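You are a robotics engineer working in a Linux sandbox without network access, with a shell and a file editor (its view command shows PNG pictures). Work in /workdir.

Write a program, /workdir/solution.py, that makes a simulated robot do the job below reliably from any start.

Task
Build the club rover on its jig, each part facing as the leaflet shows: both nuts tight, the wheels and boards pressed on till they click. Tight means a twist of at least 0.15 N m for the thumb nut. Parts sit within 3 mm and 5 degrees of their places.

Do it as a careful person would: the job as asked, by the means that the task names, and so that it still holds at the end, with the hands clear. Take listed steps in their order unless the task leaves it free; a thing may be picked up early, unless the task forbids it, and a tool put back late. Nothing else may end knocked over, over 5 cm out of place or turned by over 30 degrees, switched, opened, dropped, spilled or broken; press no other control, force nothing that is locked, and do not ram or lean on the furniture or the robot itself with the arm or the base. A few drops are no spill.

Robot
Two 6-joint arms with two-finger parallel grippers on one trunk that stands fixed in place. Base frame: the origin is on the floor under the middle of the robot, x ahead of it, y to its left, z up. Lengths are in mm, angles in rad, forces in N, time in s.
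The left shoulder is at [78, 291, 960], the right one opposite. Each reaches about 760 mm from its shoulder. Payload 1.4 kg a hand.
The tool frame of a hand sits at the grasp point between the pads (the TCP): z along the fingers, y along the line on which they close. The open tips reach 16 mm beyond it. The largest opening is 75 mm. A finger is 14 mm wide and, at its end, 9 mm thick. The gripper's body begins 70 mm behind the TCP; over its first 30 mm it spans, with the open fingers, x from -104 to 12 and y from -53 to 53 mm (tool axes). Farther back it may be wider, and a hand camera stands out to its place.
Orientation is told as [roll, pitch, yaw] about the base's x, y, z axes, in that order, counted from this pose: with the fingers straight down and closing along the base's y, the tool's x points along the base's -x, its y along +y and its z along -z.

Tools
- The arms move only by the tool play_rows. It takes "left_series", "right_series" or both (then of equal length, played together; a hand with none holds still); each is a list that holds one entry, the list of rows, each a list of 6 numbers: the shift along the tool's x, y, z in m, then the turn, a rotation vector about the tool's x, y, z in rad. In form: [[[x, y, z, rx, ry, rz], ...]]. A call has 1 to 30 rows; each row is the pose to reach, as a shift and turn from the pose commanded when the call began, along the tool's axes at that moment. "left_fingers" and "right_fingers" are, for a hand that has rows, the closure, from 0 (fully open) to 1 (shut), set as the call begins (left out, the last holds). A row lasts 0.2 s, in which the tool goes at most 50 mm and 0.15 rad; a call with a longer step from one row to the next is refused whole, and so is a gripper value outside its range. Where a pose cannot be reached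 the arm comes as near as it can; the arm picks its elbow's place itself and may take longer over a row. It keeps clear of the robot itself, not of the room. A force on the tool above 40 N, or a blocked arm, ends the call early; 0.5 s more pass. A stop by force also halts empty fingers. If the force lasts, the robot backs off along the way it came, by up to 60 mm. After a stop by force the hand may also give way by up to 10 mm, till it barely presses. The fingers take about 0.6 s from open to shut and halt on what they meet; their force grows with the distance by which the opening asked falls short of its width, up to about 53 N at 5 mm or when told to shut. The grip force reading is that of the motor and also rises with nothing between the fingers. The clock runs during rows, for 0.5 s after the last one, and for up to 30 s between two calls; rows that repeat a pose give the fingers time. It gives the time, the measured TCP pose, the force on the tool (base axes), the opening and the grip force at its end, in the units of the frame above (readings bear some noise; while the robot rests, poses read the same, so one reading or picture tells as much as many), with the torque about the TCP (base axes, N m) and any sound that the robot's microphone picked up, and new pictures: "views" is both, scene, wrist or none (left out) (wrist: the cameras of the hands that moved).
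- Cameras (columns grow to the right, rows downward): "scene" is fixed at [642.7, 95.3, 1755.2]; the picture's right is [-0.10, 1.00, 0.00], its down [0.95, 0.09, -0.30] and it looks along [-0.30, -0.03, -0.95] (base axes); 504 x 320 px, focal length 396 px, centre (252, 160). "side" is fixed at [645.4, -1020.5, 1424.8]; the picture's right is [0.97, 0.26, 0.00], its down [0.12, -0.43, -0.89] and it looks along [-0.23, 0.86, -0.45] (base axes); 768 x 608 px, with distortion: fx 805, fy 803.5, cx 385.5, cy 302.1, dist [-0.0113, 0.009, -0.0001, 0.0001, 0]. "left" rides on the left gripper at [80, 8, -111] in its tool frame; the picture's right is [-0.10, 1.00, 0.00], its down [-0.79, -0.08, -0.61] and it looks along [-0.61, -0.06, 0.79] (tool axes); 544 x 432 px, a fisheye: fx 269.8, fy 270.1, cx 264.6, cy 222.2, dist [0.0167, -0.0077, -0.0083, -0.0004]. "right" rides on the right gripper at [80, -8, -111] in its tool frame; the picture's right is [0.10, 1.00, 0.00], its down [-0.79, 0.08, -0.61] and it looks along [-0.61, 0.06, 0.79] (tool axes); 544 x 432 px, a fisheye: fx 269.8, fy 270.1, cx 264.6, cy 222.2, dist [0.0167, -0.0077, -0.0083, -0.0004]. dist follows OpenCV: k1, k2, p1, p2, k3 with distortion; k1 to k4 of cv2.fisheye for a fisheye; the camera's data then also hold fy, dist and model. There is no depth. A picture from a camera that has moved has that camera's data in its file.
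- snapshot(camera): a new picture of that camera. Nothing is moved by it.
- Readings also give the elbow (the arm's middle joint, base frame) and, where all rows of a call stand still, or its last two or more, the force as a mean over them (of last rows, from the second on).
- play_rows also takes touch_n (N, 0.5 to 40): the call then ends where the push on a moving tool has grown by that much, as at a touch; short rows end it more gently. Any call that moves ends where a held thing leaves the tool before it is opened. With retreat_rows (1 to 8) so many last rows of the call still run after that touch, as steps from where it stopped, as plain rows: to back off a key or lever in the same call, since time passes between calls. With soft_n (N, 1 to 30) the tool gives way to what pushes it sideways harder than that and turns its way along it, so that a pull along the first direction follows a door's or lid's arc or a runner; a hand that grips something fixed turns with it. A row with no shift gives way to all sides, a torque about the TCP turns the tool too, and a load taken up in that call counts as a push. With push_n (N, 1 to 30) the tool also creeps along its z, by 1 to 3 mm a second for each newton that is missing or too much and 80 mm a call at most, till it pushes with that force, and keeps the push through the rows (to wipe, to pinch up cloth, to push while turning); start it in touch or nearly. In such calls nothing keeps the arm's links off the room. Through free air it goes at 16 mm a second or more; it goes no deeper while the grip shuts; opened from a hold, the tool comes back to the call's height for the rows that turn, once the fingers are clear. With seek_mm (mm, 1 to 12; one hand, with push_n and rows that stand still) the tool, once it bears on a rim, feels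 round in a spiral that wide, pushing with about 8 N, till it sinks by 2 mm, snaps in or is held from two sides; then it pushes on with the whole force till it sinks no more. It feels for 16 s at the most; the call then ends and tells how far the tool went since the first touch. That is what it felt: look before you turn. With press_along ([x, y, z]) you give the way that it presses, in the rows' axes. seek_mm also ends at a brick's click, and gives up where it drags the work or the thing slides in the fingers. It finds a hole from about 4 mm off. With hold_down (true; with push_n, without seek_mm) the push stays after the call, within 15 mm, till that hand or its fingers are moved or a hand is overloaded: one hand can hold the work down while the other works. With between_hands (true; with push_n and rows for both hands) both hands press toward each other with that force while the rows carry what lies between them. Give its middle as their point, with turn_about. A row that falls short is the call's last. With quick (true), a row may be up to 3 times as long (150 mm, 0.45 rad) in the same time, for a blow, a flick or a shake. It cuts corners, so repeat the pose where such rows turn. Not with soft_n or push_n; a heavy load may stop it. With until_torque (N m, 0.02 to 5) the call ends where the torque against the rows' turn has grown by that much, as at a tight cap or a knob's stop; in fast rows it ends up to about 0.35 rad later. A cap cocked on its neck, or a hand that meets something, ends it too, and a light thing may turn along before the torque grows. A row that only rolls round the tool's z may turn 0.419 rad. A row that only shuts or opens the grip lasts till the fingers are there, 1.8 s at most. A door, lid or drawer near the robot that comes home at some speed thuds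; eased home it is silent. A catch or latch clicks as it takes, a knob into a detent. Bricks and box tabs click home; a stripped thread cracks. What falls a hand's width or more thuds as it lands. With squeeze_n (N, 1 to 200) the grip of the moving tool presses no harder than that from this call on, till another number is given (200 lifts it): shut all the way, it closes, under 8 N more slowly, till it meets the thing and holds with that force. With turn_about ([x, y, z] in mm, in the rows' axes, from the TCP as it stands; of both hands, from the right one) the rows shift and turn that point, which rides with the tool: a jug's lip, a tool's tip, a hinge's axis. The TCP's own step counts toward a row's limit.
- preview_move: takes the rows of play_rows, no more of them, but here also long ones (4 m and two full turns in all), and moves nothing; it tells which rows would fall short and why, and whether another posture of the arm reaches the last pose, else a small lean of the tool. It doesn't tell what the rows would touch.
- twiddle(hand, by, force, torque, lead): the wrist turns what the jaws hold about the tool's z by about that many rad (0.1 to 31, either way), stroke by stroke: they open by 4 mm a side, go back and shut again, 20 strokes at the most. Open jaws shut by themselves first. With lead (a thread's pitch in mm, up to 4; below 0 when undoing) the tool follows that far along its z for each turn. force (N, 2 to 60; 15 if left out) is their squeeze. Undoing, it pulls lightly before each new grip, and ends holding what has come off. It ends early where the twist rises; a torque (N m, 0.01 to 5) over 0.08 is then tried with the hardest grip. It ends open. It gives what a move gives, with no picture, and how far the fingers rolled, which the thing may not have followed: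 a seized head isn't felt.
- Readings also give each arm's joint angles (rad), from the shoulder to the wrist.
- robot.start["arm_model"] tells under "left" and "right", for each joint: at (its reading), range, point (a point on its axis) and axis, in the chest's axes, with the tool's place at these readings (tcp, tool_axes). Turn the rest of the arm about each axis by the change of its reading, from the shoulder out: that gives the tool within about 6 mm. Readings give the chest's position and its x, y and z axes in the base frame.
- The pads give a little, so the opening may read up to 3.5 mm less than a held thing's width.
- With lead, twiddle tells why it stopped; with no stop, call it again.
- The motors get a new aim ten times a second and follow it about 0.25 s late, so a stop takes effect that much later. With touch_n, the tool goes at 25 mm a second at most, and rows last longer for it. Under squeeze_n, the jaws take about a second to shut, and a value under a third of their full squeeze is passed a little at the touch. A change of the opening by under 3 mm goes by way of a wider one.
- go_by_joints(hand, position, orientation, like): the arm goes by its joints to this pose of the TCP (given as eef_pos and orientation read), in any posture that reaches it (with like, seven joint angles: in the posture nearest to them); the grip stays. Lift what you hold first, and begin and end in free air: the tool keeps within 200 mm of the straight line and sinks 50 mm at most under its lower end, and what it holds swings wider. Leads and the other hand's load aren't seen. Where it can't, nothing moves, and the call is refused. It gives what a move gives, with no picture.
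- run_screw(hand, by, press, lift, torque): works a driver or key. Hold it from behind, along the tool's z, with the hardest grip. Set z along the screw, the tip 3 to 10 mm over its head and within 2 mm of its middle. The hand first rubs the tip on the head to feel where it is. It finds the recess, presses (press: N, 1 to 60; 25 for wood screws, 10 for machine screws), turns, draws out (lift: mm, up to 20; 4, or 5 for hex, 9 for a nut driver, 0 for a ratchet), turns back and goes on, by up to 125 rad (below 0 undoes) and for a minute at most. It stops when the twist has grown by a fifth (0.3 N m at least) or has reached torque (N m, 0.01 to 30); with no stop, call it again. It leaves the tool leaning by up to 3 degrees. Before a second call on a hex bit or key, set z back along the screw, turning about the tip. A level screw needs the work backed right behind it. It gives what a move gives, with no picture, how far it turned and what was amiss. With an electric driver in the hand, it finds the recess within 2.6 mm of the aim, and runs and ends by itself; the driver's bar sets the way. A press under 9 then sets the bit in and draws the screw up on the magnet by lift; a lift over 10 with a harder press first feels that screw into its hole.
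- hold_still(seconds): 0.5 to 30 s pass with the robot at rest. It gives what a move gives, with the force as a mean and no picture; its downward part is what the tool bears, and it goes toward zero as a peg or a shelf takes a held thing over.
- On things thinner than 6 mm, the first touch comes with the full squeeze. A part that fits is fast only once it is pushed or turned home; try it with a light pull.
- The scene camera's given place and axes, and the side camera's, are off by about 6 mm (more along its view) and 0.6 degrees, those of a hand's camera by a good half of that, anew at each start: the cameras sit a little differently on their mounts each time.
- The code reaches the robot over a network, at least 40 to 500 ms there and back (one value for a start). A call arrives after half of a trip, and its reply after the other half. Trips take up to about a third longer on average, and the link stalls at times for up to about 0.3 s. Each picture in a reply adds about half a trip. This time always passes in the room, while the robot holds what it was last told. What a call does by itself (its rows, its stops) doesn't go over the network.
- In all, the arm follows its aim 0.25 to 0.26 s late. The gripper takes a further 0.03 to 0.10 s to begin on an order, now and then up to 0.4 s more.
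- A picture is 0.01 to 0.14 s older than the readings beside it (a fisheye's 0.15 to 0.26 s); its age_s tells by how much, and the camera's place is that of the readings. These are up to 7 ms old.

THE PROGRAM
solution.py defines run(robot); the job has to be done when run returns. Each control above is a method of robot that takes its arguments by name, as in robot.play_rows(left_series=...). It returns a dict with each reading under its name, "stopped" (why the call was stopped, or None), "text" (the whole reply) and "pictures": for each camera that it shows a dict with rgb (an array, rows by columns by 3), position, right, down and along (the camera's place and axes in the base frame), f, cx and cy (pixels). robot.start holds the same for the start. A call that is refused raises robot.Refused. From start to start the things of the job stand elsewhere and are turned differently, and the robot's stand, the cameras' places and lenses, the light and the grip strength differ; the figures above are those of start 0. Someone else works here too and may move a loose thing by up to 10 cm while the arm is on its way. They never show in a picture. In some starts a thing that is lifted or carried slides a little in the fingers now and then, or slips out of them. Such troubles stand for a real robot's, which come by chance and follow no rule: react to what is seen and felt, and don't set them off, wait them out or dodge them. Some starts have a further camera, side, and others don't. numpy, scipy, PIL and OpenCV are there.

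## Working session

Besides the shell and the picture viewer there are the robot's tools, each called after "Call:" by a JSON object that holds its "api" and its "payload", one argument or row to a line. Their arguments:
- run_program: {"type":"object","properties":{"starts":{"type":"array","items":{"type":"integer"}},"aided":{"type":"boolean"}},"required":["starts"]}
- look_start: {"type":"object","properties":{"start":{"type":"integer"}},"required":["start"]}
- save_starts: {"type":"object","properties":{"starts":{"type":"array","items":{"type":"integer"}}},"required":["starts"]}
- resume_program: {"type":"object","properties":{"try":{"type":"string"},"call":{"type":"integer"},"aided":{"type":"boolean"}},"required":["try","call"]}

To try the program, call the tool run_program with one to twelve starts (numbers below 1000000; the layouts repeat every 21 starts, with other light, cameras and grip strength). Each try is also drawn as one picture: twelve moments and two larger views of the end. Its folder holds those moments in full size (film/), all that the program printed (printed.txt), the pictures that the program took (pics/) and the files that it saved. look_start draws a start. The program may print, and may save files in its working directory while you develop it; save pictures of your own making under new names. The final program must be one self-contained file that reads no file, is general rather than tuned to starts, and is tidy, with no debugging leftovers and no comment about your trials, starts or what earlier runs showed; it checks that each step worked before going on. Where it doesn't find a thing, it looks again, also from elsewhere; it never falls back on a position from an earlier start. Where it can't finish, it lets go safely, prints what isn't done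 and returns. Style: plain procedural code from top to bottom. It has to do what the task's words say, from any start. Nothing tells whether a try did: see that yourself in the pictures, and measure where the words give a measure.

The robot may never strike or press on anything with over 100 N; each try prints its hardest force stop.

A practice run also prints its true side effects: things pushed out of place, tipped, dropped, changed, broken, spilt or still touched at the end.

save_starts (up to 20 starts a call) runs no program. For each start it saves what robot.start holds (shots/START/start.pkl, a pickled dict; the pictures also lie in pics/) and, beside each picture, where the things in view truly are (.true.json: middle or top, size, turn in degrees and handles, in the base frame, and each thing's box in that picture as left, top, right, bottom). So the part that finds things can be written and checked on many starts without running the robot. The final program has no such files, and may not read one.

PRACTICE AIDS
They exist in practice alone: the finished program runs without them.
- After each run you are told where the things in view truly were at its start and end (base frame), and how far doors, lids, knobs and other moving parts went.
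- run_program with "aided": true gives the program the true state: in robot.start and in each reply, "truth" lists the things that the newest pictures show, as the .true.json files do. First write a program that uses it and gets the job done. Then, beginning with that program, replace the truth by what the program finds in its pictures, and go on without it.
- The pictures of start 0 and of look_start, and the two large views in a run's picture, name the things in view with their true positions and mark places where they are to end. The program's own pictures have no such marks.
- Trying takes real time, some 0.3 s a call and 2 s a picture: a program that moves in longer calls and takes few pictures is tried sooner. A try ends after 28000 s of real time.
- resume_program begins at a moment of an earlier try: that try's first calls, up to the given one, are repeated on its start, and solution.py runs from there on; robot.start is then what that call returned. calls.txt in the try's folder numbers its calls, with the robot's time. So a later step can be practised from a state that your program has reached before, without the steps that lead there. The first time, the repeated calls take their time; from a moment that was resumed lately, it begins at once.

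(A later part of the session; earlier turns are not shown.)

```bash
cd /workdir/dev/src; cat j_plan.py l_turn.py m_main.py
```

```text
# ---------------------------------------------------------------- choosing grasps

def grasps_for(kind):
    if kind.grasps is None:
        kind.grasps = grasps_of(kind.shape, kind.pinches)
    return kind.grasps


def some_grasps(grasps, chosen):
    return Record(poses=grasps.poses[chosen], widths=grasps.widths[chosen], costs=grasps.costs[chosen])


def seat_costs(job, arm, part, grasps, maps):
    """For each grasp the cost of bringing the part into its place, and the part's pose there.

    The part goes the last `drop` mm without the fingers needing room. The clamp's holes allow a slant.
    """
    slants = np.array((0, 4, -4, 8, -8) if part.kind is CLAMP else (0,))
    seats = job.chassis @ shift(-part.way * part.drop) @ part.home @ turn(0, np.radians(slants))[:, None] @ part.kind.turns
    seats = seats.reshape(-1, 4, 4)
    sunk = shift(1.5 * part.way - 2.5 * UP) if part.kind is WHEEL else EYE
    cost = grasp_table(job, arm, grasps, sunk @ seats, maps, 2, -part.way * (part.stroke + 8 - part.drop))[0]
    cost += np.repeat(np.abs(slants) / 8, len(part.kind.turns))[:, None]
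    return cost.min(0), seats[cost.argmin(0)]


def free_spots(job, part, maps):
    """A few well separated spots on the mat where there is room to lay the part down, the best first."""
    free = (maps[1] < MAT + 1) & (maps[0] > MAT - 0.01)
    room = cv2.distanceTransform(free.astype(np.uint8), cv2.DIST_L2, 3)
    spots = np.mgrid[-330:331:10, -140:121:10].reshape(2, -1).T
    spare = room[spots[:, 1] - MAP_CORNER[1], spots[:, 0] - MAP_CORNER[0]] - part.kind.radius
    feet = carry(inverse(job.jig), np.array(list(ARM_FOOT.values())))[:, :2]
    awkward = np.abs(norm(spots[:, None] - feet) - 400)
    cost = np.where(spare > 4, awkward.min(1) / 100 + awkward.max(1) / 200 - np.minimum(spare, 30) / 20, np.inf)
    chosen = []
    while np.isfinite(cost.min()) and len(chosen) < 4:
        chosen.append(spots[cost.argmin()])
        cost[norm(spots - chosen[-1]) < 90] = np.inf
    return chosen


def set_downs(job, part, maps):
    """Poses in which the part may be laid down on the way, each with a cost for the chance that it topples."""
    for spot in free_spots(job, part, maps):
        for rest in part.kind.rests:
            if rest.tipping > 9:
                round_on_top = part.kind.round_about is not None and abs(rest.pose[2, part.kind.round_about]) > 0.9
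                for yaw in range(0, 1 if round_on_top else 360, 30):
                    yield shift(*spot, MAT) @ turn(2, np.radians(yaw)) @ rest.pose, 3 + 12 / rest.tipping


def thinned(cost, count):
    """Indices of the cheapest few grasps and of an even choice among the other possible ones."""
    possible = np.flatnonzero(np.isfinite(cost))
    return np.r_[possible[np.argsort(cost[possible])[:count // 4]], possible[::len(possible) // count + 1]]


def askew_grasps(kind):
    """Grasps that miss a pinch's direction by some degrees. They serve to shift a part, which may turn in the fingers."""
    true = some_grasps(grasps_for(kind), thinned(grasps_for(kind).costs, 350))
    skin, found = appearances(kind)[0].reshape(-1, 3)[::29], []
    for angle in np.radians((11, 22, 34)):
        for way in np.radians(np.arange(0, 360, 45)):
            poses = true.poses @ from_step(np.array([0, 0, 0, np.cos(way), 0, np.sin(way)]) * angle)
            x, y, z = np.moveaxis(carry(inverse(poses), skin), -1, 0)
            between_fingers = (z < 18) & (x < 9) & (x > np.minimum(1.2 * z - 22, -9))
            low, high = np.where(between_fingers, y, 99).min(1), np.where(between_fingers, y, -99).max(1)
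            poses[:, :3, 3] += poses[:, :3, 1] * (low + high)[:, None] / 2
            good = (high - low < 66) & (high - low > true.widths - 2) & (z.min(1) > -38)
            found.append((poses[good], np.ceil((high - low)[good] / 2) * 2, true.costs[good] + 4 * angle, true.poses[good], true.widths[good]))
    return Record(**dict(zip(("poses", "widths", "costs", "true_poses", "true_widths"), map(np.concatenate, zip(*found)))))


def meeting_poses(job):
    """Poses of a part, turned every way, low over the bench between the two arms."""
    poses = np.tile(EYE, (1500, 1, 1))
    poses[:, :3, :3] = Rotation.random(len(poses), random_state=0).as_matrix()
    poses[:, :3, 3] = carry(inverse(job.jig), np.array([(420, 0, 880), (480, 0, 890), (390, 0, 900)]))[np.arange(len(poses)) % 3]
    return poses


def hands_apart(giving, width, takings, widths):
    """The least distance between a gripper on a part and another one at each of these grasps, also while that one comes."""
    space = np.zeros(len(takings))
    for other in np.unique(widths):
        points = np.r_[pad_points(other + 10)[::2], pad_points(other, False)[:40], body_points(other + 10)[::2]]
        poses = inverse(giving) @ takings[widths == other]
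        poses = np.float32([poses, shift(0, 0, 14) @ poses, poses @ shift(0, 0, -14)])
        space[widths == other] = distance_to_gripper(carry(poses, np.float32(points)), width).min((0, 2))
    return space


def meeting_room(job, arm, tools):
    """The room that an arm has to its limits at these poses in the air and on the way to them."""
    room = np.minimum(solve(job, arm, tools)[1], solve(job, arm, tools @ shift(0, 0, -STANDOFF - 20))[1])
    return np.where(tools[..., 2, 2] < 0.1, room, 0)


def meeting_ease(job, giver, giving, taking, poses, maps):
    """How well two hands can hold a part at each of these poses: the least of their margins, 1 being ample."""
    taker = job.arms[OTHER[giver.hand]]
    holds = (giver, poses @ giving), (taker, poses @ taking)
    q, other_q = [solve(job, arm, tools)[0] for arm, tools in holds]
    margins = [meeting_room(job, arm, tools) / 0.6 for arm, tools in holds]
    margins += [clearance(maps[2], tools, body_points(40)[::2]) / 70 for _, tools in holds]
    margins += [arms_apart(job, giver, q, other_q, ARM_BALLS) / 70, arms_apart(job, taker, other_q, q, ARM_BALLS) / 70]
    return np.min(margins, 0)


def best_meeting(job, giver, giving, taking, pose, maps):
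    random = np.random.default_rng(0)
    for size in np.geomspace(1, 0.3, 6):
        steps = random.normal(0, size, (100, 6)) * (25, 25, 25, 0.15, 0.15, 0.15)
        tried = pose @ np.array([EYE] + [from_step(step) for step in steps])
        ease = meeting_ease(job, giver, giving, taking, tried, maps)
        pose = tried[(np.minimum(ease, 0.9) - tried[:, 2, 3] / 600).argmax()]
    return pose


def hand_overs(job, giver, grasps, givings, to_go, maps):
    """For grasps of one hand, the cheapest way on by the other hand: cost, the other's grasp, and where they meet."""
    meetings, takings = meeting_poses(job), np.unique(thinned(to_go, 50))
    taken = some_grasps(grasps, takings)
    their_room = meeting_room(job, job.arms[OTHER[giver.hand]], meetings[:, None] @ taken.poses)
    for index in givings if len(takings) else ():
        giving = grasps.poses[index]
        room = np.minimum(meeting_room(job, giver, meetings @ giving)[:, None], their_room)
        space = hands_apart(giving, grasps.widths[index], taken.poses, taken.widths)
        cost = to_go[takings] + 2 * taken.poses[:, :3, 2] @ giving[:3, 2] + np.maximum(9 - space, 0) / 2 + 0.4 / np.maximum(room.max(0), 0.1)
        cost[(space < 2) | (room.max(0) < 0.15)] = np.inf
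        for choice in np.argsort(cost)[:min(3, np.isfinite(cost).sum())]:
            poses = meetings[np.argsort(-room[:, choice])[:8]]
            ease = meeting_ease(job, giver, giving, taken.poses[choice], poses, maps)
            if ease.max() > 0.25:
                yield index, cost[choice] + 4, takings[choice], poses[ease.argmax()]
                break


def for_both_arms(job, costs, *arguments):
    """A table of costs and one of poses, a row for each arm."""
    return map(np.array, zip(*[costs(job, arm, *arguments) for arm in job.arms.values()]))


def plan_shift(job, part, maps):
    """An askew grasp with which to lift a part out of an awkward place, or None."""
    grasps, turns = askew_grasps(part.kind), part.kind.turns
    costs, lying = for_both_arms(job, grasp_costs, grasps, part.pose @ turns[::len(turns) // 8 + 1], maps, 4)
    slope = np.abs((lying @ grasps.poses)[..., 2, 1])
    costs += np.where(slope < 0.4, 4 * slope, np.inf) + np.random.default_rng(part.tries).random(costs.shape) * min(part.tries, 3) * 0.3
    hand, index = np.unravel_index(costs.argmin(), costs.shape)
    if np.isfinite(costs.min()):
        return Record(arm=job.arms[HANDS[hand]], grasp=grasps.poses[index], width=grasps.widths[index], start=lying[hand, index],
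                      goal=None, final=False, taker=None, true=Record(grasp=grasps.true_poses[index], width=grasps.true_widths[index]),
                      cost=costs.min())
    return None


def plan_move(job, part):
    """The next move with a part: which arm takes it how, who takes it over, and where it goes. None if there is none.

    The move is final if it ends at the part's place. Otherwise the part is laid down to be grasped anew.
    """
    maps, grasps, turns = height_map(job, [part]), grasps_for(part.kind), part.kind.turns
    takes, lying = for_both_arms(job, grasp_costs, grasps, part.pose @ turns, maps)
    to_go, goals = for_both_arms(job, seat_costs, part, grasps, maps)
    takes += np.random.default_rng(part.tries).random(takes.shape) * min(part.tries, 3) * 0.4
    final, passed_to = np.ones(to_go.shape, bool), np.full(to_go.shape, -1)
    if (takes + to_go).min() > 7.5 and np.isfinite(takes).any():
        chosen = np.unique(np.concatenate([thinned(cost, 70) for cost in (*takes, *to_go, grasps.costs)]))
        grasps = some_grasps(grasps, chosen)
        takes, lying, to_go, goals, final, passed_to = [table[:, chosen] for table in (takes, lying, to_go, goals, final, passed_to)]
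        stops = [(*for_both_arms(job, grasp_costs, grasps, pose @ turns, maps), risk) for pose, risk in set_downs(job, part, maps)]
        direct, seats = to_go.copy(), goals.copy()
        for givings in (takes + np.inf, takes, np.min([takes] + [stop[0] for stop in stops], 0)):
            for hand, arm in enumerate(job.arms.values()):
                for index, cost, taking, pose in hand_overs(job, arm, grasps, np.unique(thinned(givings[hand], 60)), direct[1 - hand], maps):
                    if cost < to_go[hand, index]:
                        to_go[hand, index], goals[hand, index], passed_to[hand, index] = cost, pose, taking
            for cost, poses, risk in stops * 3:
                through = cost + (cost + to_go).min() + risk
                better = through < to_go
                to_go[better], goals[better], final[better], passed_to[better] = through[better], poses[better], False, -1
            if (takes + to_go).min() < 12:
                break
    hand, index = np.unravel_index((takes + to_go).argmin(), takes.shape)
    if not np.isfinite(to_go[hand, index]) or takes[hand, index] > 4.5:
        return plan_shift(job, part, maps)
    move = Record(arm=job.arms[HANDS[hand]], grasp=grasps.poses[index], width=grasps.widths[index], start=lying[hand, index],
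                  goal=goals[hand, index], final=final[hand, index], taker=None, true=None)
    move.cost = (takes + to_go).min()  #dbg
    taking = passed_to[hand, index]
    if taking >= 0:
        move.goal = best_meeting(job, move.arm, move.grasp, grasps.poses[taking], move.goal, maps)
        move.taker = Record(arm=job.arms[HANDS[1 - hand]], grasp=grasps.poses[taking], width=grasps.widths[taking], start=move.goal,
                            goal=seats[1 - hand, taking], final=True, true=None)
    return move


def plan_pull(job, part):
    """How the tips of the shut fingers can draw a part to where it is easier to grasp: the arm, its pose on the part and the shift."""
    kind, maps, with_part = part.kind, height_map(job, [part]), height_map(job)
    skin, middle = carry(part.pose, appearances(kind)[0].reshape(-1, 3)[::7]), carry(part.pose, kind.middle)
    on_top = skin[(skin[:, 2] - norm(skin[:, :2] - middle[:2]) * 0.6).argmax()]
    tools = np.array([pointing(on_top, heading, tilt) @ turn(2, roll) for heading in range(0, 360, 8)
                      for tilt in (20, 35, 45, 52, 58) for roll in (0, np.pi / 2, -np.pi / 2)])
    tips = carry(tools, np.array([(x, y, 16) for x in (-5, 5) for y in (-4, 4)])) - on_top
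    tools[:, :3, 3] -= np.c_[tips[..., :2].mean(1), tips[..., 2].min(1)]
    grasps, options = some_grasps(grasps_for(kind), thinned(grasps_for(kind).costs, 300)), []
    feet, floor = carry(inverse(job.jig), np.array(list(ARM_FOOT.values())))[:, :2], clearance(maps[0], part.pose, skin)
    for way in turn(2, np.radians(np.arange(0, 360, 15)))[:, :3, 0]:
        for length in (30, 55, 90):
            steps = np.array([shift(way * along) for along in np.linspace(8, length, 8)])
            heights = clearance(maps[0], steps @ part.pose, skin)
            if heights.min() < min(floor, 0) - 1 or clearance(maps[1], steps[-1] @ part.pose, skin) < min(floor, 0) - 1:
                break
            takes = next(for_both_arms(job, grasp_costs, grasps, steps[-1] @ part.pose @ kind.turns[::6], maps)).min()
            gain = min(takes, 5) + np.abs(norm(middle[:2] + length * way[:2] - feet).min() - 430) / 40 + length / 100 + heights.max() / 4
            for arm in job.arms.values():
                cost = sum(reach_cost(job, arm, step @ tools) for step in (EYE, shift(0, 0, 20), steps[-1])) / 3 + gain
                clear = np.minimum(clearance(with_part[1], tools, body_points(0)), clearance(maps[1], steps[-1] @ tools, body_points(0)))
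                cost += np.where((clear > 2) & (clearance(maps[1], tools, pad_points(0)) > 1), 2 / np.maximum(clear, 2), np.inf)
                options.append((cost.min(), arm, tools[cost.argmin()], way * length, on_top))
    best = min(options, key=lambda option: option[0], default=(np.inf,))
    if not np.isfinite(best[0]):
        raise Trouble(f"no hand can get at the {part.name}")
    return best[1:]


# ---------------------------------------------------------------- tightening a nut

NUT_OPENING, NUT_TWIST, THREAD_PITCH = 38.0, 0.22, 0.8


def plan_strokes(job, part):
    """The arm and grasp that can turn a nut farthest, with the nut's poses along one clockwise stroke."""
    maps, grasps = height_map(job, [part]), grasps_for(NUT)
    seat = job.chassis @ shift(0, 0, 2.5) @ part.home
    poses, best = seat @ turn(2, -np.radians(np.arange(0, 720, 6))), None
    for arm in job.arms.values():
        cost, tools = grasp_table(job, arm, grasps, poses[:60], maps, (NUT_OPENING - 22.7) / 2, (0, 0, 6))
        cost, swing = np.r_[cost, cost], np.tile(solve(job, arm, tools)[0][..., 5], (2, 1))
        for length in range(24, 5, -1):
            windows = np.lib.stride_tricks.sliding_window_view(np.arange(120), length)[:60]
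            total = cost[windows].mean(1) + cost[windows].max(1) / 2 + 40 / length
            total[np.abs(np.diff(swing[windows], axis=1)).max(1) > 0.5] = np.inf
            first, grasp = np.unravel_index(total.argmin(), total.shape)
            if total[first, grasp] < (best.cost if best else np.inf):
                best = Record(cost=total[first, grasp], arm=arm, grasp=grasps.poses[grasp], poses=poses[windows[first]])
    if best is None:
        raise Trouble(f"no hand can turn the {part.name}")
    return best


def stroke(job, arm, plan, height, push):
    """Turns the nut through one stroke and swings the open fingers back. Gives the angle turned, and whether the twist stopped it."""
    sweep = np.radians(6) * (len(plan.poses) - 1)
    angles = np.linspace(0, sweep, int(sweep / 0.135) + 2)
    nuts = shift(0, 0, height) @ job.chassis @ plan.start @ turn(2, -angles)
    q = joints_for(job, arm, nuts @ plan.grasp)
    if np.abs((actual(job, arm) - nuts[0] @ plan.grasp)[:3, 3]).max() > 2.2:
        hover(job, arm, nuts[0] @ plan.grasp, 2.2, 2)
    rows = q + np.linspace(1, 0, len(q))[:, None] * arm.lead + [force_offset(job, arm, row, nuts[0, :3, 3], -push * UP) for row in q]
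    stay(job, arm, 2, 0, squeeze_n=50)
    if not 19 < arm.gap < 25:
        raise Trouble("the nut is not between the fingers")
    reply = play(job, arm, rows[1:], until_torque=NUT_TWIST)
    reached = norm(q - arm.q).argmin()
    print(f" [{np.degrees(angles[reached]):.0f} {wrench(job, arm)[5]:.2f} g{arm.gap} z{(actual(job, arm) - nuts[reached] @ plan.grasp)[2, 3]:.1f}{' STOP' * bool(reply['stopped'])}]", end="")  #dbg
    back = (q + np.linspace(1, 0, len(q))[:, None] * arm.lead)[:reached:2][::-1]
    play(job, arm, np.r_[[q[reached]] * 2, back, q[:1] + arm.lead], NUT_OPENING, quick=True)
    arm.lead = arm.lead + 0.4 * (q[0] - arm.q)
    return angles[reached], bool(reply["stopped"])


def tighten(job, part):
    """Turns a nut down, stroke by stroke, until it has twice in a row withstood the twist."""
    plan = plan_strokes(job, part)
    arm, plan.start = plan.arm, inverse(job.chassis) @ plan.poses[0]
    standoff = plan.poses[0] @ plan.grasp @ shift(0, 0, -STANDOFF)
    print("## tighten", arm.hand, show(standoff), len(plan.poses) * 6, "t", job.robot.last["time_s"])  #dbg
    park(job, job.arms[OTHER[arm.hand]])
    travel_to(job, arm, standoff, NUT_OPENING)
    refit_chassis(job, [look(job, arm)])
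    creep(job, arm, standoff @ shift(0, 0, STANDOFF - 14))
    turned, withstood, height = 0, 0, way_to_go(job, part)
    while withstood < 2 and turned < 9 * 2 * np.pi:
        left = np.clip(height - 2.3 - THREAD_PITCH * turned / (2 * np.pi), 0, 2.5)
        angle, stopped = stroke(job, arm, plan, left, 1.5 if turned < 6 and height > 3 else 0.3)
        turned, withstood = turned + angle, (withstood + 1) * stopped
    creep(job, arm, standoff, 5)
    print(" TIGHT", round(turned / 2 / np.pi, 1), "t", job.robot.last["time_s"])  #dbg
    part.pose, part.fast = job.chassis @ shift(0, 0, 1) @ part.home, withstood >= 2
    views = [look(job, arm)]
    views += [view for view in [watch(job, arm, part)] if view]
    refit_chassis(job, views)
    check_place(job, part, views)


# ---------------------------------------------------------------- the job

TRIES = 6


def draw_back(job, arm):
    """Takes a hand a little way back and up from whatever it is near."""
    regain_aim(job, arm)
    tool = actual(job, arm)
    if clearance(height_map(job, [arm.held])[2], tool, hand_points(arm)) < 15:
        back = -arm.held.way * 14 if arm.held is not None and way_to_go(job, arm.held) is not None else -tool[:3, 2] * 20
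        for step in (back, back + 15 * UP):
            with suppress(Trouble):
                creep(job, arm, shift(step) @ tool, 5)


def recover(job):
    """Gets both hands empty and clear after something went wrong."""
    for arm in sorted(job.arms.values(), key=lambda arm: arm.held is not None):
        with suppress(Trouble):
            if arm.held is not None and arm.gap < arm.width - 6:
                part, arm.held = arm.held, None
                lose_sight_of(part)
                part.pose, part.spot[2] = None, MAT + 10
            elif arm.held is not None and way_to_go(job, arm.held) is not None:
                relax(job, arm)
                release(job, arm)
            elif arm.held is None:
                stay(job, arm, 2, min(75, max(arm.gap + 6, 20)))
            draw_back(job, arm)
            if arm.held is not None:
                put_aside(job, arm)
        if arm.held is not None:
            with suppress(Trouble):
                release(job, arm)


def build_in(job, part):
    """Works on a part until it is in its place."""
    for _ in range(TRIES):
        try:
            locate(job, part)
            if part.kind is NUT and way_to_go(job, part) is not None:
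                tighten(job, part)
            else:
                move_part(job, part)
        except Trouble as trouble:
            print(f"{trouble}; trying again")
            part.tries += 1
            recover(job)
            lose_sight_of(part)
        if part.done:
            return
    raise Trouble(f"the {part.name} could not be built in")


def look_round(job):
    """Learns how the arms stand and where the parts lie."""
    for arm in job.arms.values():
        park(job, arm)
    views = survey(job, bench_points())
    for arm in job.arms.values():
        calibrate_mount(arm, [view for view in views if view.hand == arm.hand])
    find_parts(job, views)
    for part in job.parts:
        if part.pose is None:
            locate(job, part)


def run(robot):
    job = start_job(robot)
    try:
        look_round(job)
        for part in job.parts:
            build_in(job, part)
    except Trouble as trouble:
        print(f"Giving up: {trouble}.")
        recover(job)
    for arm in job.arms.values():
        with suppress(Trouble):
            park(job, arm)
    missing = [part.name for part in job.parts if not part.done]
    print("Not done: " + ", ".join(missing) + "." if missing else "The rover is built.")
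```

```bash
cd /workdir/dev/src; cat k_handle.py
```

```text
# ---------------------------------------------------------------- picking up and laying down

def between_pads(grasp, tool):
    """The pose that a part takes in the hand: the pads set its side and two of its angles."""
    step = to_step(inverse(grasp) @ tool) * (1, 0, 1, 0, 1, 0)
    return inverse(grasp @ from_step(step))


def close_on(job, arm, part, move):
    """Brings the open fingers from their standoff round the part and shuts them. Gives the part's pose in the hand."""
    goal = part.pose @ move.grasp
    creep(job, arm, goal @ shift(0, 0, -14))
    hover(job, arm, goal, 1.1, 4)
    tool = inverse(part.pose) @ actual(job, arm)
    print(" close", rel(actual(job, arm), goal)[:3], end=" ")  #dbg
    stay(job, arm, 3 if move.true is None else 7, 0, squeeze_n=200 if move.true is None else 20)
    print("gap", arm.gap, move.width)  #dbg
    true = move.true or move
    if not true.width - 5 < arm.gap < move.width + 2.5:
        raise Trouble(f"the {part.name} is not between the fingers")
    turned = np.clip((move.width - arm.gap) / max(move.width - true.width, 1), 0, 1)
    return between_pads(between(move.grasp, true.grasp, 11)[int(10 * turned)], tool)


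def confirm_place(job, arm, part):
    """Looks whether the part still lies where the hand is about to reach for it, and how exactly."""
    view = hands_seen_from(job, look(job, arm))
    found = refit_lying(job, part, part.pose, [view] + part.views[:2])
    there = presence(job, part, found.pose, view)
    print(" refit", round(found.score, 2), there.round(2), rel(found.pose, part.pose), end="")  #dbg
    if there[0] < 0.2 and there[1] < 0.8 or there[0] < 0.36 and there.prod() < 0.15:
        raise Trouble(f"the {part.name} is not where it was")
    part.pose = found.pose


def pick(job, part, move):
    arm = move.arm
    print("##", part.name, arm.hand, move.width, show(move.start @ move.grasp), "LOOSE" if move.true else show(move.goal @ move.grasp), round(move.cost, 1), "t", job.robot.last["time_s"])  #dbg
    part.pose = move.start
    travel_to(job, arm, part.pose @ move.grasp @ shift(0, 0, -STANDOFF), opening_for(move.width))
    confirm_place(job, arm, part)
    arm.grip = close_on(job, arm, part, move)
    arm.held, arm.width, part.origin = part, (move.true or move).width, part.pose
    lose_sight_of(part)
    if way_to_go(job, part) is None:
        glide(job, arm, shift(0, 0, 25) @ commanded(job, arm), 12)


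def pull(job, part):
    """Draws a part along the floor under the tips of the shut fingers."""
    arm, tool, step, spot = plan_pull(job, part)
    print("## pull", part.name, arm.hand, show(tool), step.round(), "t", job.robot.last["time_s"])  #dbg
    before = part.pose
    travel_to(job, arm, shift(0, 0, 20) @ tool, 0)
    confirm_place(job, arm, part)
    tool = shift(carry(part.pose @ inverse(before), spot) - spot) @ tool
    hover(job, arm, shift(0, 0, 6) @ tool, 2, 4)
    offsets = np.r_[np.linspace(4 * UP, -2 * UP, 6), np.linspace(0, step, int(norm(step) / 5))[1:] - 2 * UP]
    q = joints_for(job, arm, np.array([shift(offset) @ tool for offset in offsets]))
    pushes = np.minimum(np.arange(len(q)) / 2, 2.5)
    play(job, arm, q + arm.lead + [force_offset(job, arm, row, spot + offset, -push * UP) for row, offset, push in zip(q, offsets, pushes)])
    print(" pulled", rel(actual(job, arm), shift(step) @ tool)[:3], wrench(job, arm)[:3].round())  #dbg
    part.pose = shift(step) @ part.pose
    lose_sight_of(part)
    creep(job, arm, shift(step + 25 * UP) @ tool, 6)


def check_grip(job, arm, views, askew=False):
    if arm.gap < arm.width - 6:
        raise Trouble(f"the {arm.held.name} has slipped out")
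    found = refit_widely(job, arm.held, arm.held.pose, views, 4, 0.2) if askew else refit_held(job, arm, views)
    grip = inverse(actual(job, arm)) @ found.pose
    print(" grip", round(found.score, 2), found.count, rel(grip, arm.grip))  #dbg
    if found.score * found.count > 8:
        arm.grip, arm.held.pose = grip, found.pose


def hand_over(job, giver, move):
    """Holds the part out for the other hand, which takes it with the grasp of `move`."""
    part, taker = giver.held, move.arm
    park(job, taker)
    travel_to(job, giver, move.start @ inverse(giver.grip))
    check_grip(job, giver, [look(job, giver)])
    travel_to(job, taker, part.pose @ move.grasp @ shift(0, 0, -STANDOFF - 15), opening_for(move.width))
    for back in (STANDOFF, 24):
        creep(job, taker, part.pose @ move.grasp @ shift(0, 0, -back))
        found = refit_widely(job, part, part.pose, [hands_seen_from(job, look(job, taker))], 5, 0.04)
        print(" offered", round(found.score, 2), found.count, rel(found.pose, part.pose))  #dbg
        if found.score < 0.25:
            raise Trouble(f"the {taker.hand} hand does not see the {part.name} in the other")
        giver.grip, part.pose = inverse(actual(job, giver)) @ found.pose, found.pose
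    taker.grip = close_on(job, taker, part, move)
    taker.held, taker.width = part, move.width
    release(job, giver, 8)
    park(job, giver)
    check_grip(job, taker, [look(job, taker)])


def relax(job, arm):
    """Takes the load off the hand where it stands."""
    play(job, arm, np.linspace(aimed(arm), arm.q + arm.lead, 4)[1:])


def release(job, arm, most=26):
    """Opens the fingers, as far as there is room, and draws them back."""
    part, arm.held = arm.held, None
    tool, heights = actual(job, arm), height_map(job, [part])[0]
    room = [clearance(heights, tool, pad_points(arm.gap + more)) for more in range(0, most + 2, 2)]
    more = max(8, 2 * np.argmin(np.r_[room, -99] > min(room[0], 1) - 0.5) - 4)
    stay(job, arm, 3, min(75, arm.gap + more))
    for back in (12, STANDOFF):
        with suppress(Trouble):
            creep(job, arm, tool @ shift(0, 0, -back))
    return part


def lay_down(job, arm, pose):
    travel_to(job, arm, shift(0, 0, 20) @ pose @ inverse(arm.grip))
    check_grip(job, arm, [look(job, arm)])
    for height in (7, -0.5):
        creep(job, arm, shift(0, 0, height) @ pose @ inverse(arm.grip))
    arm.held.pose = pose
    lose_sight_of(release(job, arm, 16))


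def put_aside(job, arm):
    """Lays the held part down on the mat as the grip allows, if possible so that it can go straight on to its place from there."""
    part, maps = arm.held, height_map(job, [arm.held])
    held = Record(poses=inverse(arm.grip)[None], widths=np.array([arm.gap + 1]).round(), costs=np.zeros(1))
    stops = [(part.origin, 9)] * (way_to_go(job, Record(**{**vars(part), "pose": part.origin})) is None) + list(set_downs(job, part, maps))
    options = [(risk + cost[0] + lift, poses[0]) for pose, risk in stops for lift in (0, 3)
               for cost, poses in [grasp_costs(job, arm, held, shift(0, 0, lift) @ pose @ part.kind.turns, maps)] if np.isfinite(cost[0])]
    grasps = some_grasps(grasps_for(part.kind), thinned(grasps_for(part.kind).costs, 500))
    to_go = next(for_both_arms(job, seat_costs, part, grasps, maps))

    def whole_cost(option):
        takes = next(for_both_arms(job, grasp_costs, grasps, option[1] @ part.kind.turns[::3], maps))
        return option[0] + min((takes + to_go).min(), 10 - 8 * np.isfinite(takes).mean())
    lay_down(job, arm, min(sorted(options, key=lambda option: option[0])[:30], key=whole_cost, default=(0, part.origin))[1])


def watch(job, arm, part):
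    """The other hand's view of a part from the side while this hand works there, or None."""
    other, tool = job.arms[OTHER[arm.hand]], actual(job, arm)
    target = carry(part.pose, part.kind.middle)
    q, sights, fars = viewpoints(job, other, target, (180, 220, 260, 310, 370))
    free = np.flatnonzero(arms_apart(job, other, q, arm.q) > 48)
    q, sights, fars = q[free], sights[free], fars[free]
    own = unit(target - (tool @ mount_pose(arm))[:3, 3])
    scene = [(PALM, tool), (model(finger_solids(arm.gap), 20), tool)] + known_parts(job, part)
    spots = carry(part.pose, part.kind.shape.corners[::len(part.kind.shape.corners) // 7]) * 0.9 + 0.1 * target
    hidden = np.mean([cast(scene, shift(spot), -sights)[0] < 500 for spot in spots], 0)
    cost = fars / 150 - 1.5 * norm(np.cross(sights, own)) + 0.15 * norm(q - other.q) + 2 * hidden + 3 * np.abs(sights[:, 2] + 0.6)
    for index in np.argsort(cost)[:6]:
        if route(job, other, q[index]) is not None:
            print(" watch", fars[index], round(hidden[index], 1), sights[index].round(1), end="")  #dbg
            return look_from(job, other, q[index])
    return None


# ---------------------------------------------------------------- putting in

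MOST_LEAD = 70.0
FEELING_SPOTS = np.array([(radius * np.cos(2.4 * n), radius * np.sin(2.4 * n)) for n, radius in enumerate((0, 1.2, 1.2, 1.4, 1.6, 1.8))])


def way_left(job, arm, seat):
    """How far the held part still is from its seat, along its way in."""
    return (job.chassis @ seat - arm.held.pose)[:3, 3] @ arm.held.way


def on_way(job, arm, seat, left):
    """The tool's pose when the held part is still `left` mm from its seat, which is given in the chassis' frame."""
    return shift(-arm.held.way * left) @ job.chassis @ seat @ inverse(arm.grip)


def press(job, arm, tools, forces):
    """Plays tool poses while the soft joints press the held part on with these forces."""
    part = arm.held
    q = joints_for(job, arm, np.array(tools))
    give = [force_offset(job, arm, q[-1], carry(part.pose, part.plug), force) for force in np.eye(3)]
    return play(job, arm, q + arm.lead + np.array(forces) @ give)


def is_in(job, arm, seat):
    return clicked(job) or way_left(job, arm, seat) < arm.held.stroke - arm.held.drop - arm.held.sink


def corner_first(job, arm, seat):
    """Dips one corner of the held part into its bay, slides it into the bay's corner and levels it there."""
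    part, maps = arm.held, height_map(job, [arm.held])
    at_rim, options = on_way(job, arm, seat, part.stroke - part.drop), []
    for toward in np.array([(x, y, 0) for x in SIDES for y in SIDES[part.kind is MOTOR:]]):
        low = (at_rim @ arm.grip)[:3, 3] + (toward - UP) * part.foot
        slant = np.array([0, 0, 0, -0.065 * toward[1], 0.13 * toward[0], 0])
        deepest = shift(low - 3 * UP) @ from_step(slant) @ shift(-low) @ at_rim
        room = np.minimum([clearance(maps[1], deepest, pad_points(arm.gap)), clearance(maps[1], deepest, body_points(arm.gap)) - 4,
                           solve(job, arm, shift(7 * UP + 4 * toward) @ deepest)[1] * 60], 3)
        options.append((norm(low - at_rim[:3, 3]) / 30 - room.min() - 0.2 * room.sum(), toward, low, slant))
    _, toward, low, slant = min(options, key=lambda option: option[0])

    def tool(offset, share=1.0):
        return shift(low + offset) @ from_step(share * slant) @ shift(-low) @ at_rim
    start, end = -toward * (2.5, 3.5, 0), 4 * toward
    hover(job, arm, tool(start + 4 * UP), (1.2, 1.8, 2), 3, arm.grip)
    print("  hover", toward[:2], rel(part.pose, tool(start + 4 * UP) @ arm.grip)[:3], end="")  #dbg
    offsets = np.r_[np.linspace(start + 4 * UP, start - 3 * UP, 6)[1:], np.linspace(start, end, 7)[1:] - 3 * UP]
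    tools = [tool(offset) for offset in offsets] + [tool(end - (4 - share) * UP, share) for share in np.linspace(1, 0, 7)[1:]]
    press(job, arm, tools, np.outer([0, 0, 0, 0.8, 1.6] + [2] * 12, -UP))
    print(" level", rel(part.pose, job.chassis @ seat)[:3], end="")  #dbg
    there = (part.pose - at_rim @ arm.grip)[:3, 3] * (1, 1, 0) - 0.5 * toward
    press(job, arm, [tool(offset - 5.5 * UP, 0) for offset in np.linspace(end, there, 4)[1:]], [-2 * UP] * 3)
    print(" end", rel(part.pose, job.chassis @ seat), is_in(job, arm, seat))  #dbg
    return is_in(job, arm, seat)


def feel_in(job, arm, seat, aside):
    """Sets the held part on the rim of its place, a little `aside`, and feels about, pressing lightly, until it slips in."""
    part = arm.held
    rim, level = part.stroke - part.drop, part.way == 0
    aim = shift(aside @ np.eye(3)[level]) @ seat
    hover(job, arm, on_way(job, arm, aim, rim + 3), np.where(level, 0.7, 1.5), 4, arm.grip @ shift(part.plug))
    print("  hover", rel(part.pose, job.chassis @ seat), end="")  #dbg
    press(job, arm, [on_way(job, arm, aim, rim + left) for left in (2, 1, 0, -1, -2, -3, -3)], np.outer((0, 0, 0, 0, 0.5, 1, 1.6), part.way))
    lead, drag = np.zeros(3), 2.0
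    for spot in FEELING_SPOTS[:5] @ np.eye(3)[level] + carry(job.chassis @ seat, part.plug):
        print(" ", rel(part.pose, job.chassis @ seat)[:3], end="")  #dbg
        if is_in(job, arm, seat):
            break
        way = unit((spot - carry(part.pose, part.plug)) * level)
        leads = np.linspace(lead, spot - carry(job.chassis @ seat, part.plug) + drag * way, 5)[1:]
        press(job, arm, [shift(step) @ on_way(job, arm, seat, rim - 3) for step in leads], [1.3 * part.way] * 4)
        lead, drag = leads[-1], np.clip(drag + 0.7 * (spot - carry(part.pose, part.plug)) @ way, 0.5, 5)
    print(" ", is_in(job, arm, seat))  #dbg
    return is_in(job, arm, seat)


def push_home(job, arm, seat):
    """Presses the held part home; a part that should click is pressed harder until it does. Tells whether it is home."""
    part = arm.held
    yielding = force_offset(job, arm, arm.q, carry(part.pose, part.plug), part.way)
    most = MOST_LEAD / apart(actual(job, arm), true_tool(job, arm, arm.q + yielding))[0]
    for force in np.unique(np.minimum(part.forces, most)):
        if clicked(job):
            break
        aside = (part.pose - job.chassis @ seat)[:3, 3] * (part.way == 0)
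        goal = shift(0.7 * aside) @ on_way(job, arm, seat, -part.drop if part.clicks else 0)
        press(job, arm, [goal] * 3, np.outer((0.7, 0.85, 1), force * part.way))
        print("  push", round(force, 1), rel(part.pose, job.chassis @ seat)[:3], *job.heard, end="")  #dbg
    print()  #dbg
    return clicked(job) or not part.clicks


def clicked(job):
    """Whether the last thing heard since the part came to its place was a click rather than a coming off."""
    sounds = [sound for sound in job.heard if sound in ("snap", "click", "pop")]
    return bool(sounds) and sounds[-1] != "pop"


def measure(job, arm, watched):
    """Looks at the held part and the chassis with both hands' cameras."""
    views = [look(job, arm)] + ([hands_seen_from(job, look(job, job.arms[OTHER[arm.hand]]))] if watched else [])
    refit_chassis(job, views)
    if arm.held is not None:
        check_grip(job, arm, views)
    return views


def off_home(job, part):
    """How far a part is from its place along its way in and across it, and by how many degrees it is turned."""
    homes = job.chassis @ part.home @ part.kind.turns
    angle = apart(homes, part.pose)[1].min()
    if part.kind.round_about is not None:
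        angle = np.degrees(np.arccos(min(homes[0, :3, part.kind.round_about] @ part.pose[:3, part.kind.round_about], 1)))
    left = (homes[0] - part.pose)[:3, 3]
    return left @ part.way, norm(left * (part.way == 0)), angle


def way_to_go(job, part):
    """For a nut on its stud, a wheel on its shaft or a board in its socket, the way that is left. Else None."""
    along, across, angle = off_home(job, part)
    engaged = (part.clicks or part.kind is NUT) and -3 < along < part.stroke - 1.5 and across < 2.5 and angle < 8
    return along if engaged else None


def put_in(job, arm, goal):
    """Brings the held part into its place, lets go and looks where it has come to rest."""
    part, seat, views = arm.held, inverse(job.chassis) @ goal, []
    job.heard = []
    if way_to_go(job, part) is None:
        travel_to(job, arm, on_way(job, arm, seat, part.stroke - part.drop + 8))
        views = [look(job, arm)]
        check_grip(job, arm, views)
        views += [view for view in [watch(job, arm, part)] if view]
        refit_chassis(job, views)
        check_grip(job, arm, views)
        for attempt, aside in enumerate(FEELING_SPOTS[[0, 0, 1, 2, 3, 0, 4, 5]]):
            if attempt:
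                creep(job, arm, on_way(job, arm, seat, part.stroke - part.drop + 7))
                measure(job, arm, len(views) > 1)
            if corner_first(job, arm, seat) if part.foot else feel_in(job, arm, seat, aside):
                if push_home(job, arm, seat):
                    break
                relax(job, arm)
                measure(job, arm, len(views) > 1)
                if (way_to_go(job, part) or 9) < 3.5:
                    break
        else:
            creep(job, arm, on_way(job, arm, seat, part.stroke - part.drop + 9))
            raise Trouble(f"the {part.name} does not go in")
    else:
        push_home(job, arm, seat)
    relax(job, arm)
    release(job, arm)
    part.pose = job.chassis @ shift(-part.way * 5 * (part.kind is NUT)) @ pose_of(seat[:3, :3], part.home[:3, 3])
    if part.kind is CLAMP:
        homes = job.chassis @ part.home @ part.kind.turns
        part.pose = homes[apart(homes, part.pose)[1].argmin()]
    part.fast = clicked(job)
    check_place(job, part, measure(job, arm, len(views) > 1))


def check_place(job, part, views):
    """Finds a part at or near its place and notes whether it is done."""
    found = refit(job, part, part.pose, views)
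    part.pose = found.pose
    lose_sight_of(part)
    along, across, angle = off_home(job, part)
    print(" END", round(found.score, 2), np.round([along, across, angle], 1), "chassis", rel(job.chassis @ shift(0, 0, DECK), shift(0, 0, DECK))[[0, 1, 5]], job.heard)  #dbg
    part.plain = found.score > 0.3 and way_to_go(job, part) is not None
    if part.clicks:
        part.done = part.fast
    else:
        part.done = (part.fast or part.kind is not NUT) and found.score > 0.25 and abs(along) < 2 and across < 2.6 and angle < 4.5
    if part.done and part.clicks:
        part.pose = job.chassis @ part.home


def move_part(job, part):
    """Takes a part to its place, or to where it can be grasped better."""
    move = plan_move(job, part)
    if move is None:
        return pull(job, part)
    pick(job, part, move)
    if move.taker is not None:
        print("## over to", move.taker.width, show(move.taker.start @ move.taker.grasp), show(move.taker.goal @ move.taker.grasp))  #dbg
        hand_over(job, move.arm, move.taker)
        move = move.taker
    if move.true is not None:
        check_grip(job, move.arm, [look(job, move.arm)], askew=True)
        put_aside(job, move.arm)
    elif move.final:
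        put_in(job, move.arm, move.goal)
    else:
        lay_down(job, move.arm, move.goal)
```

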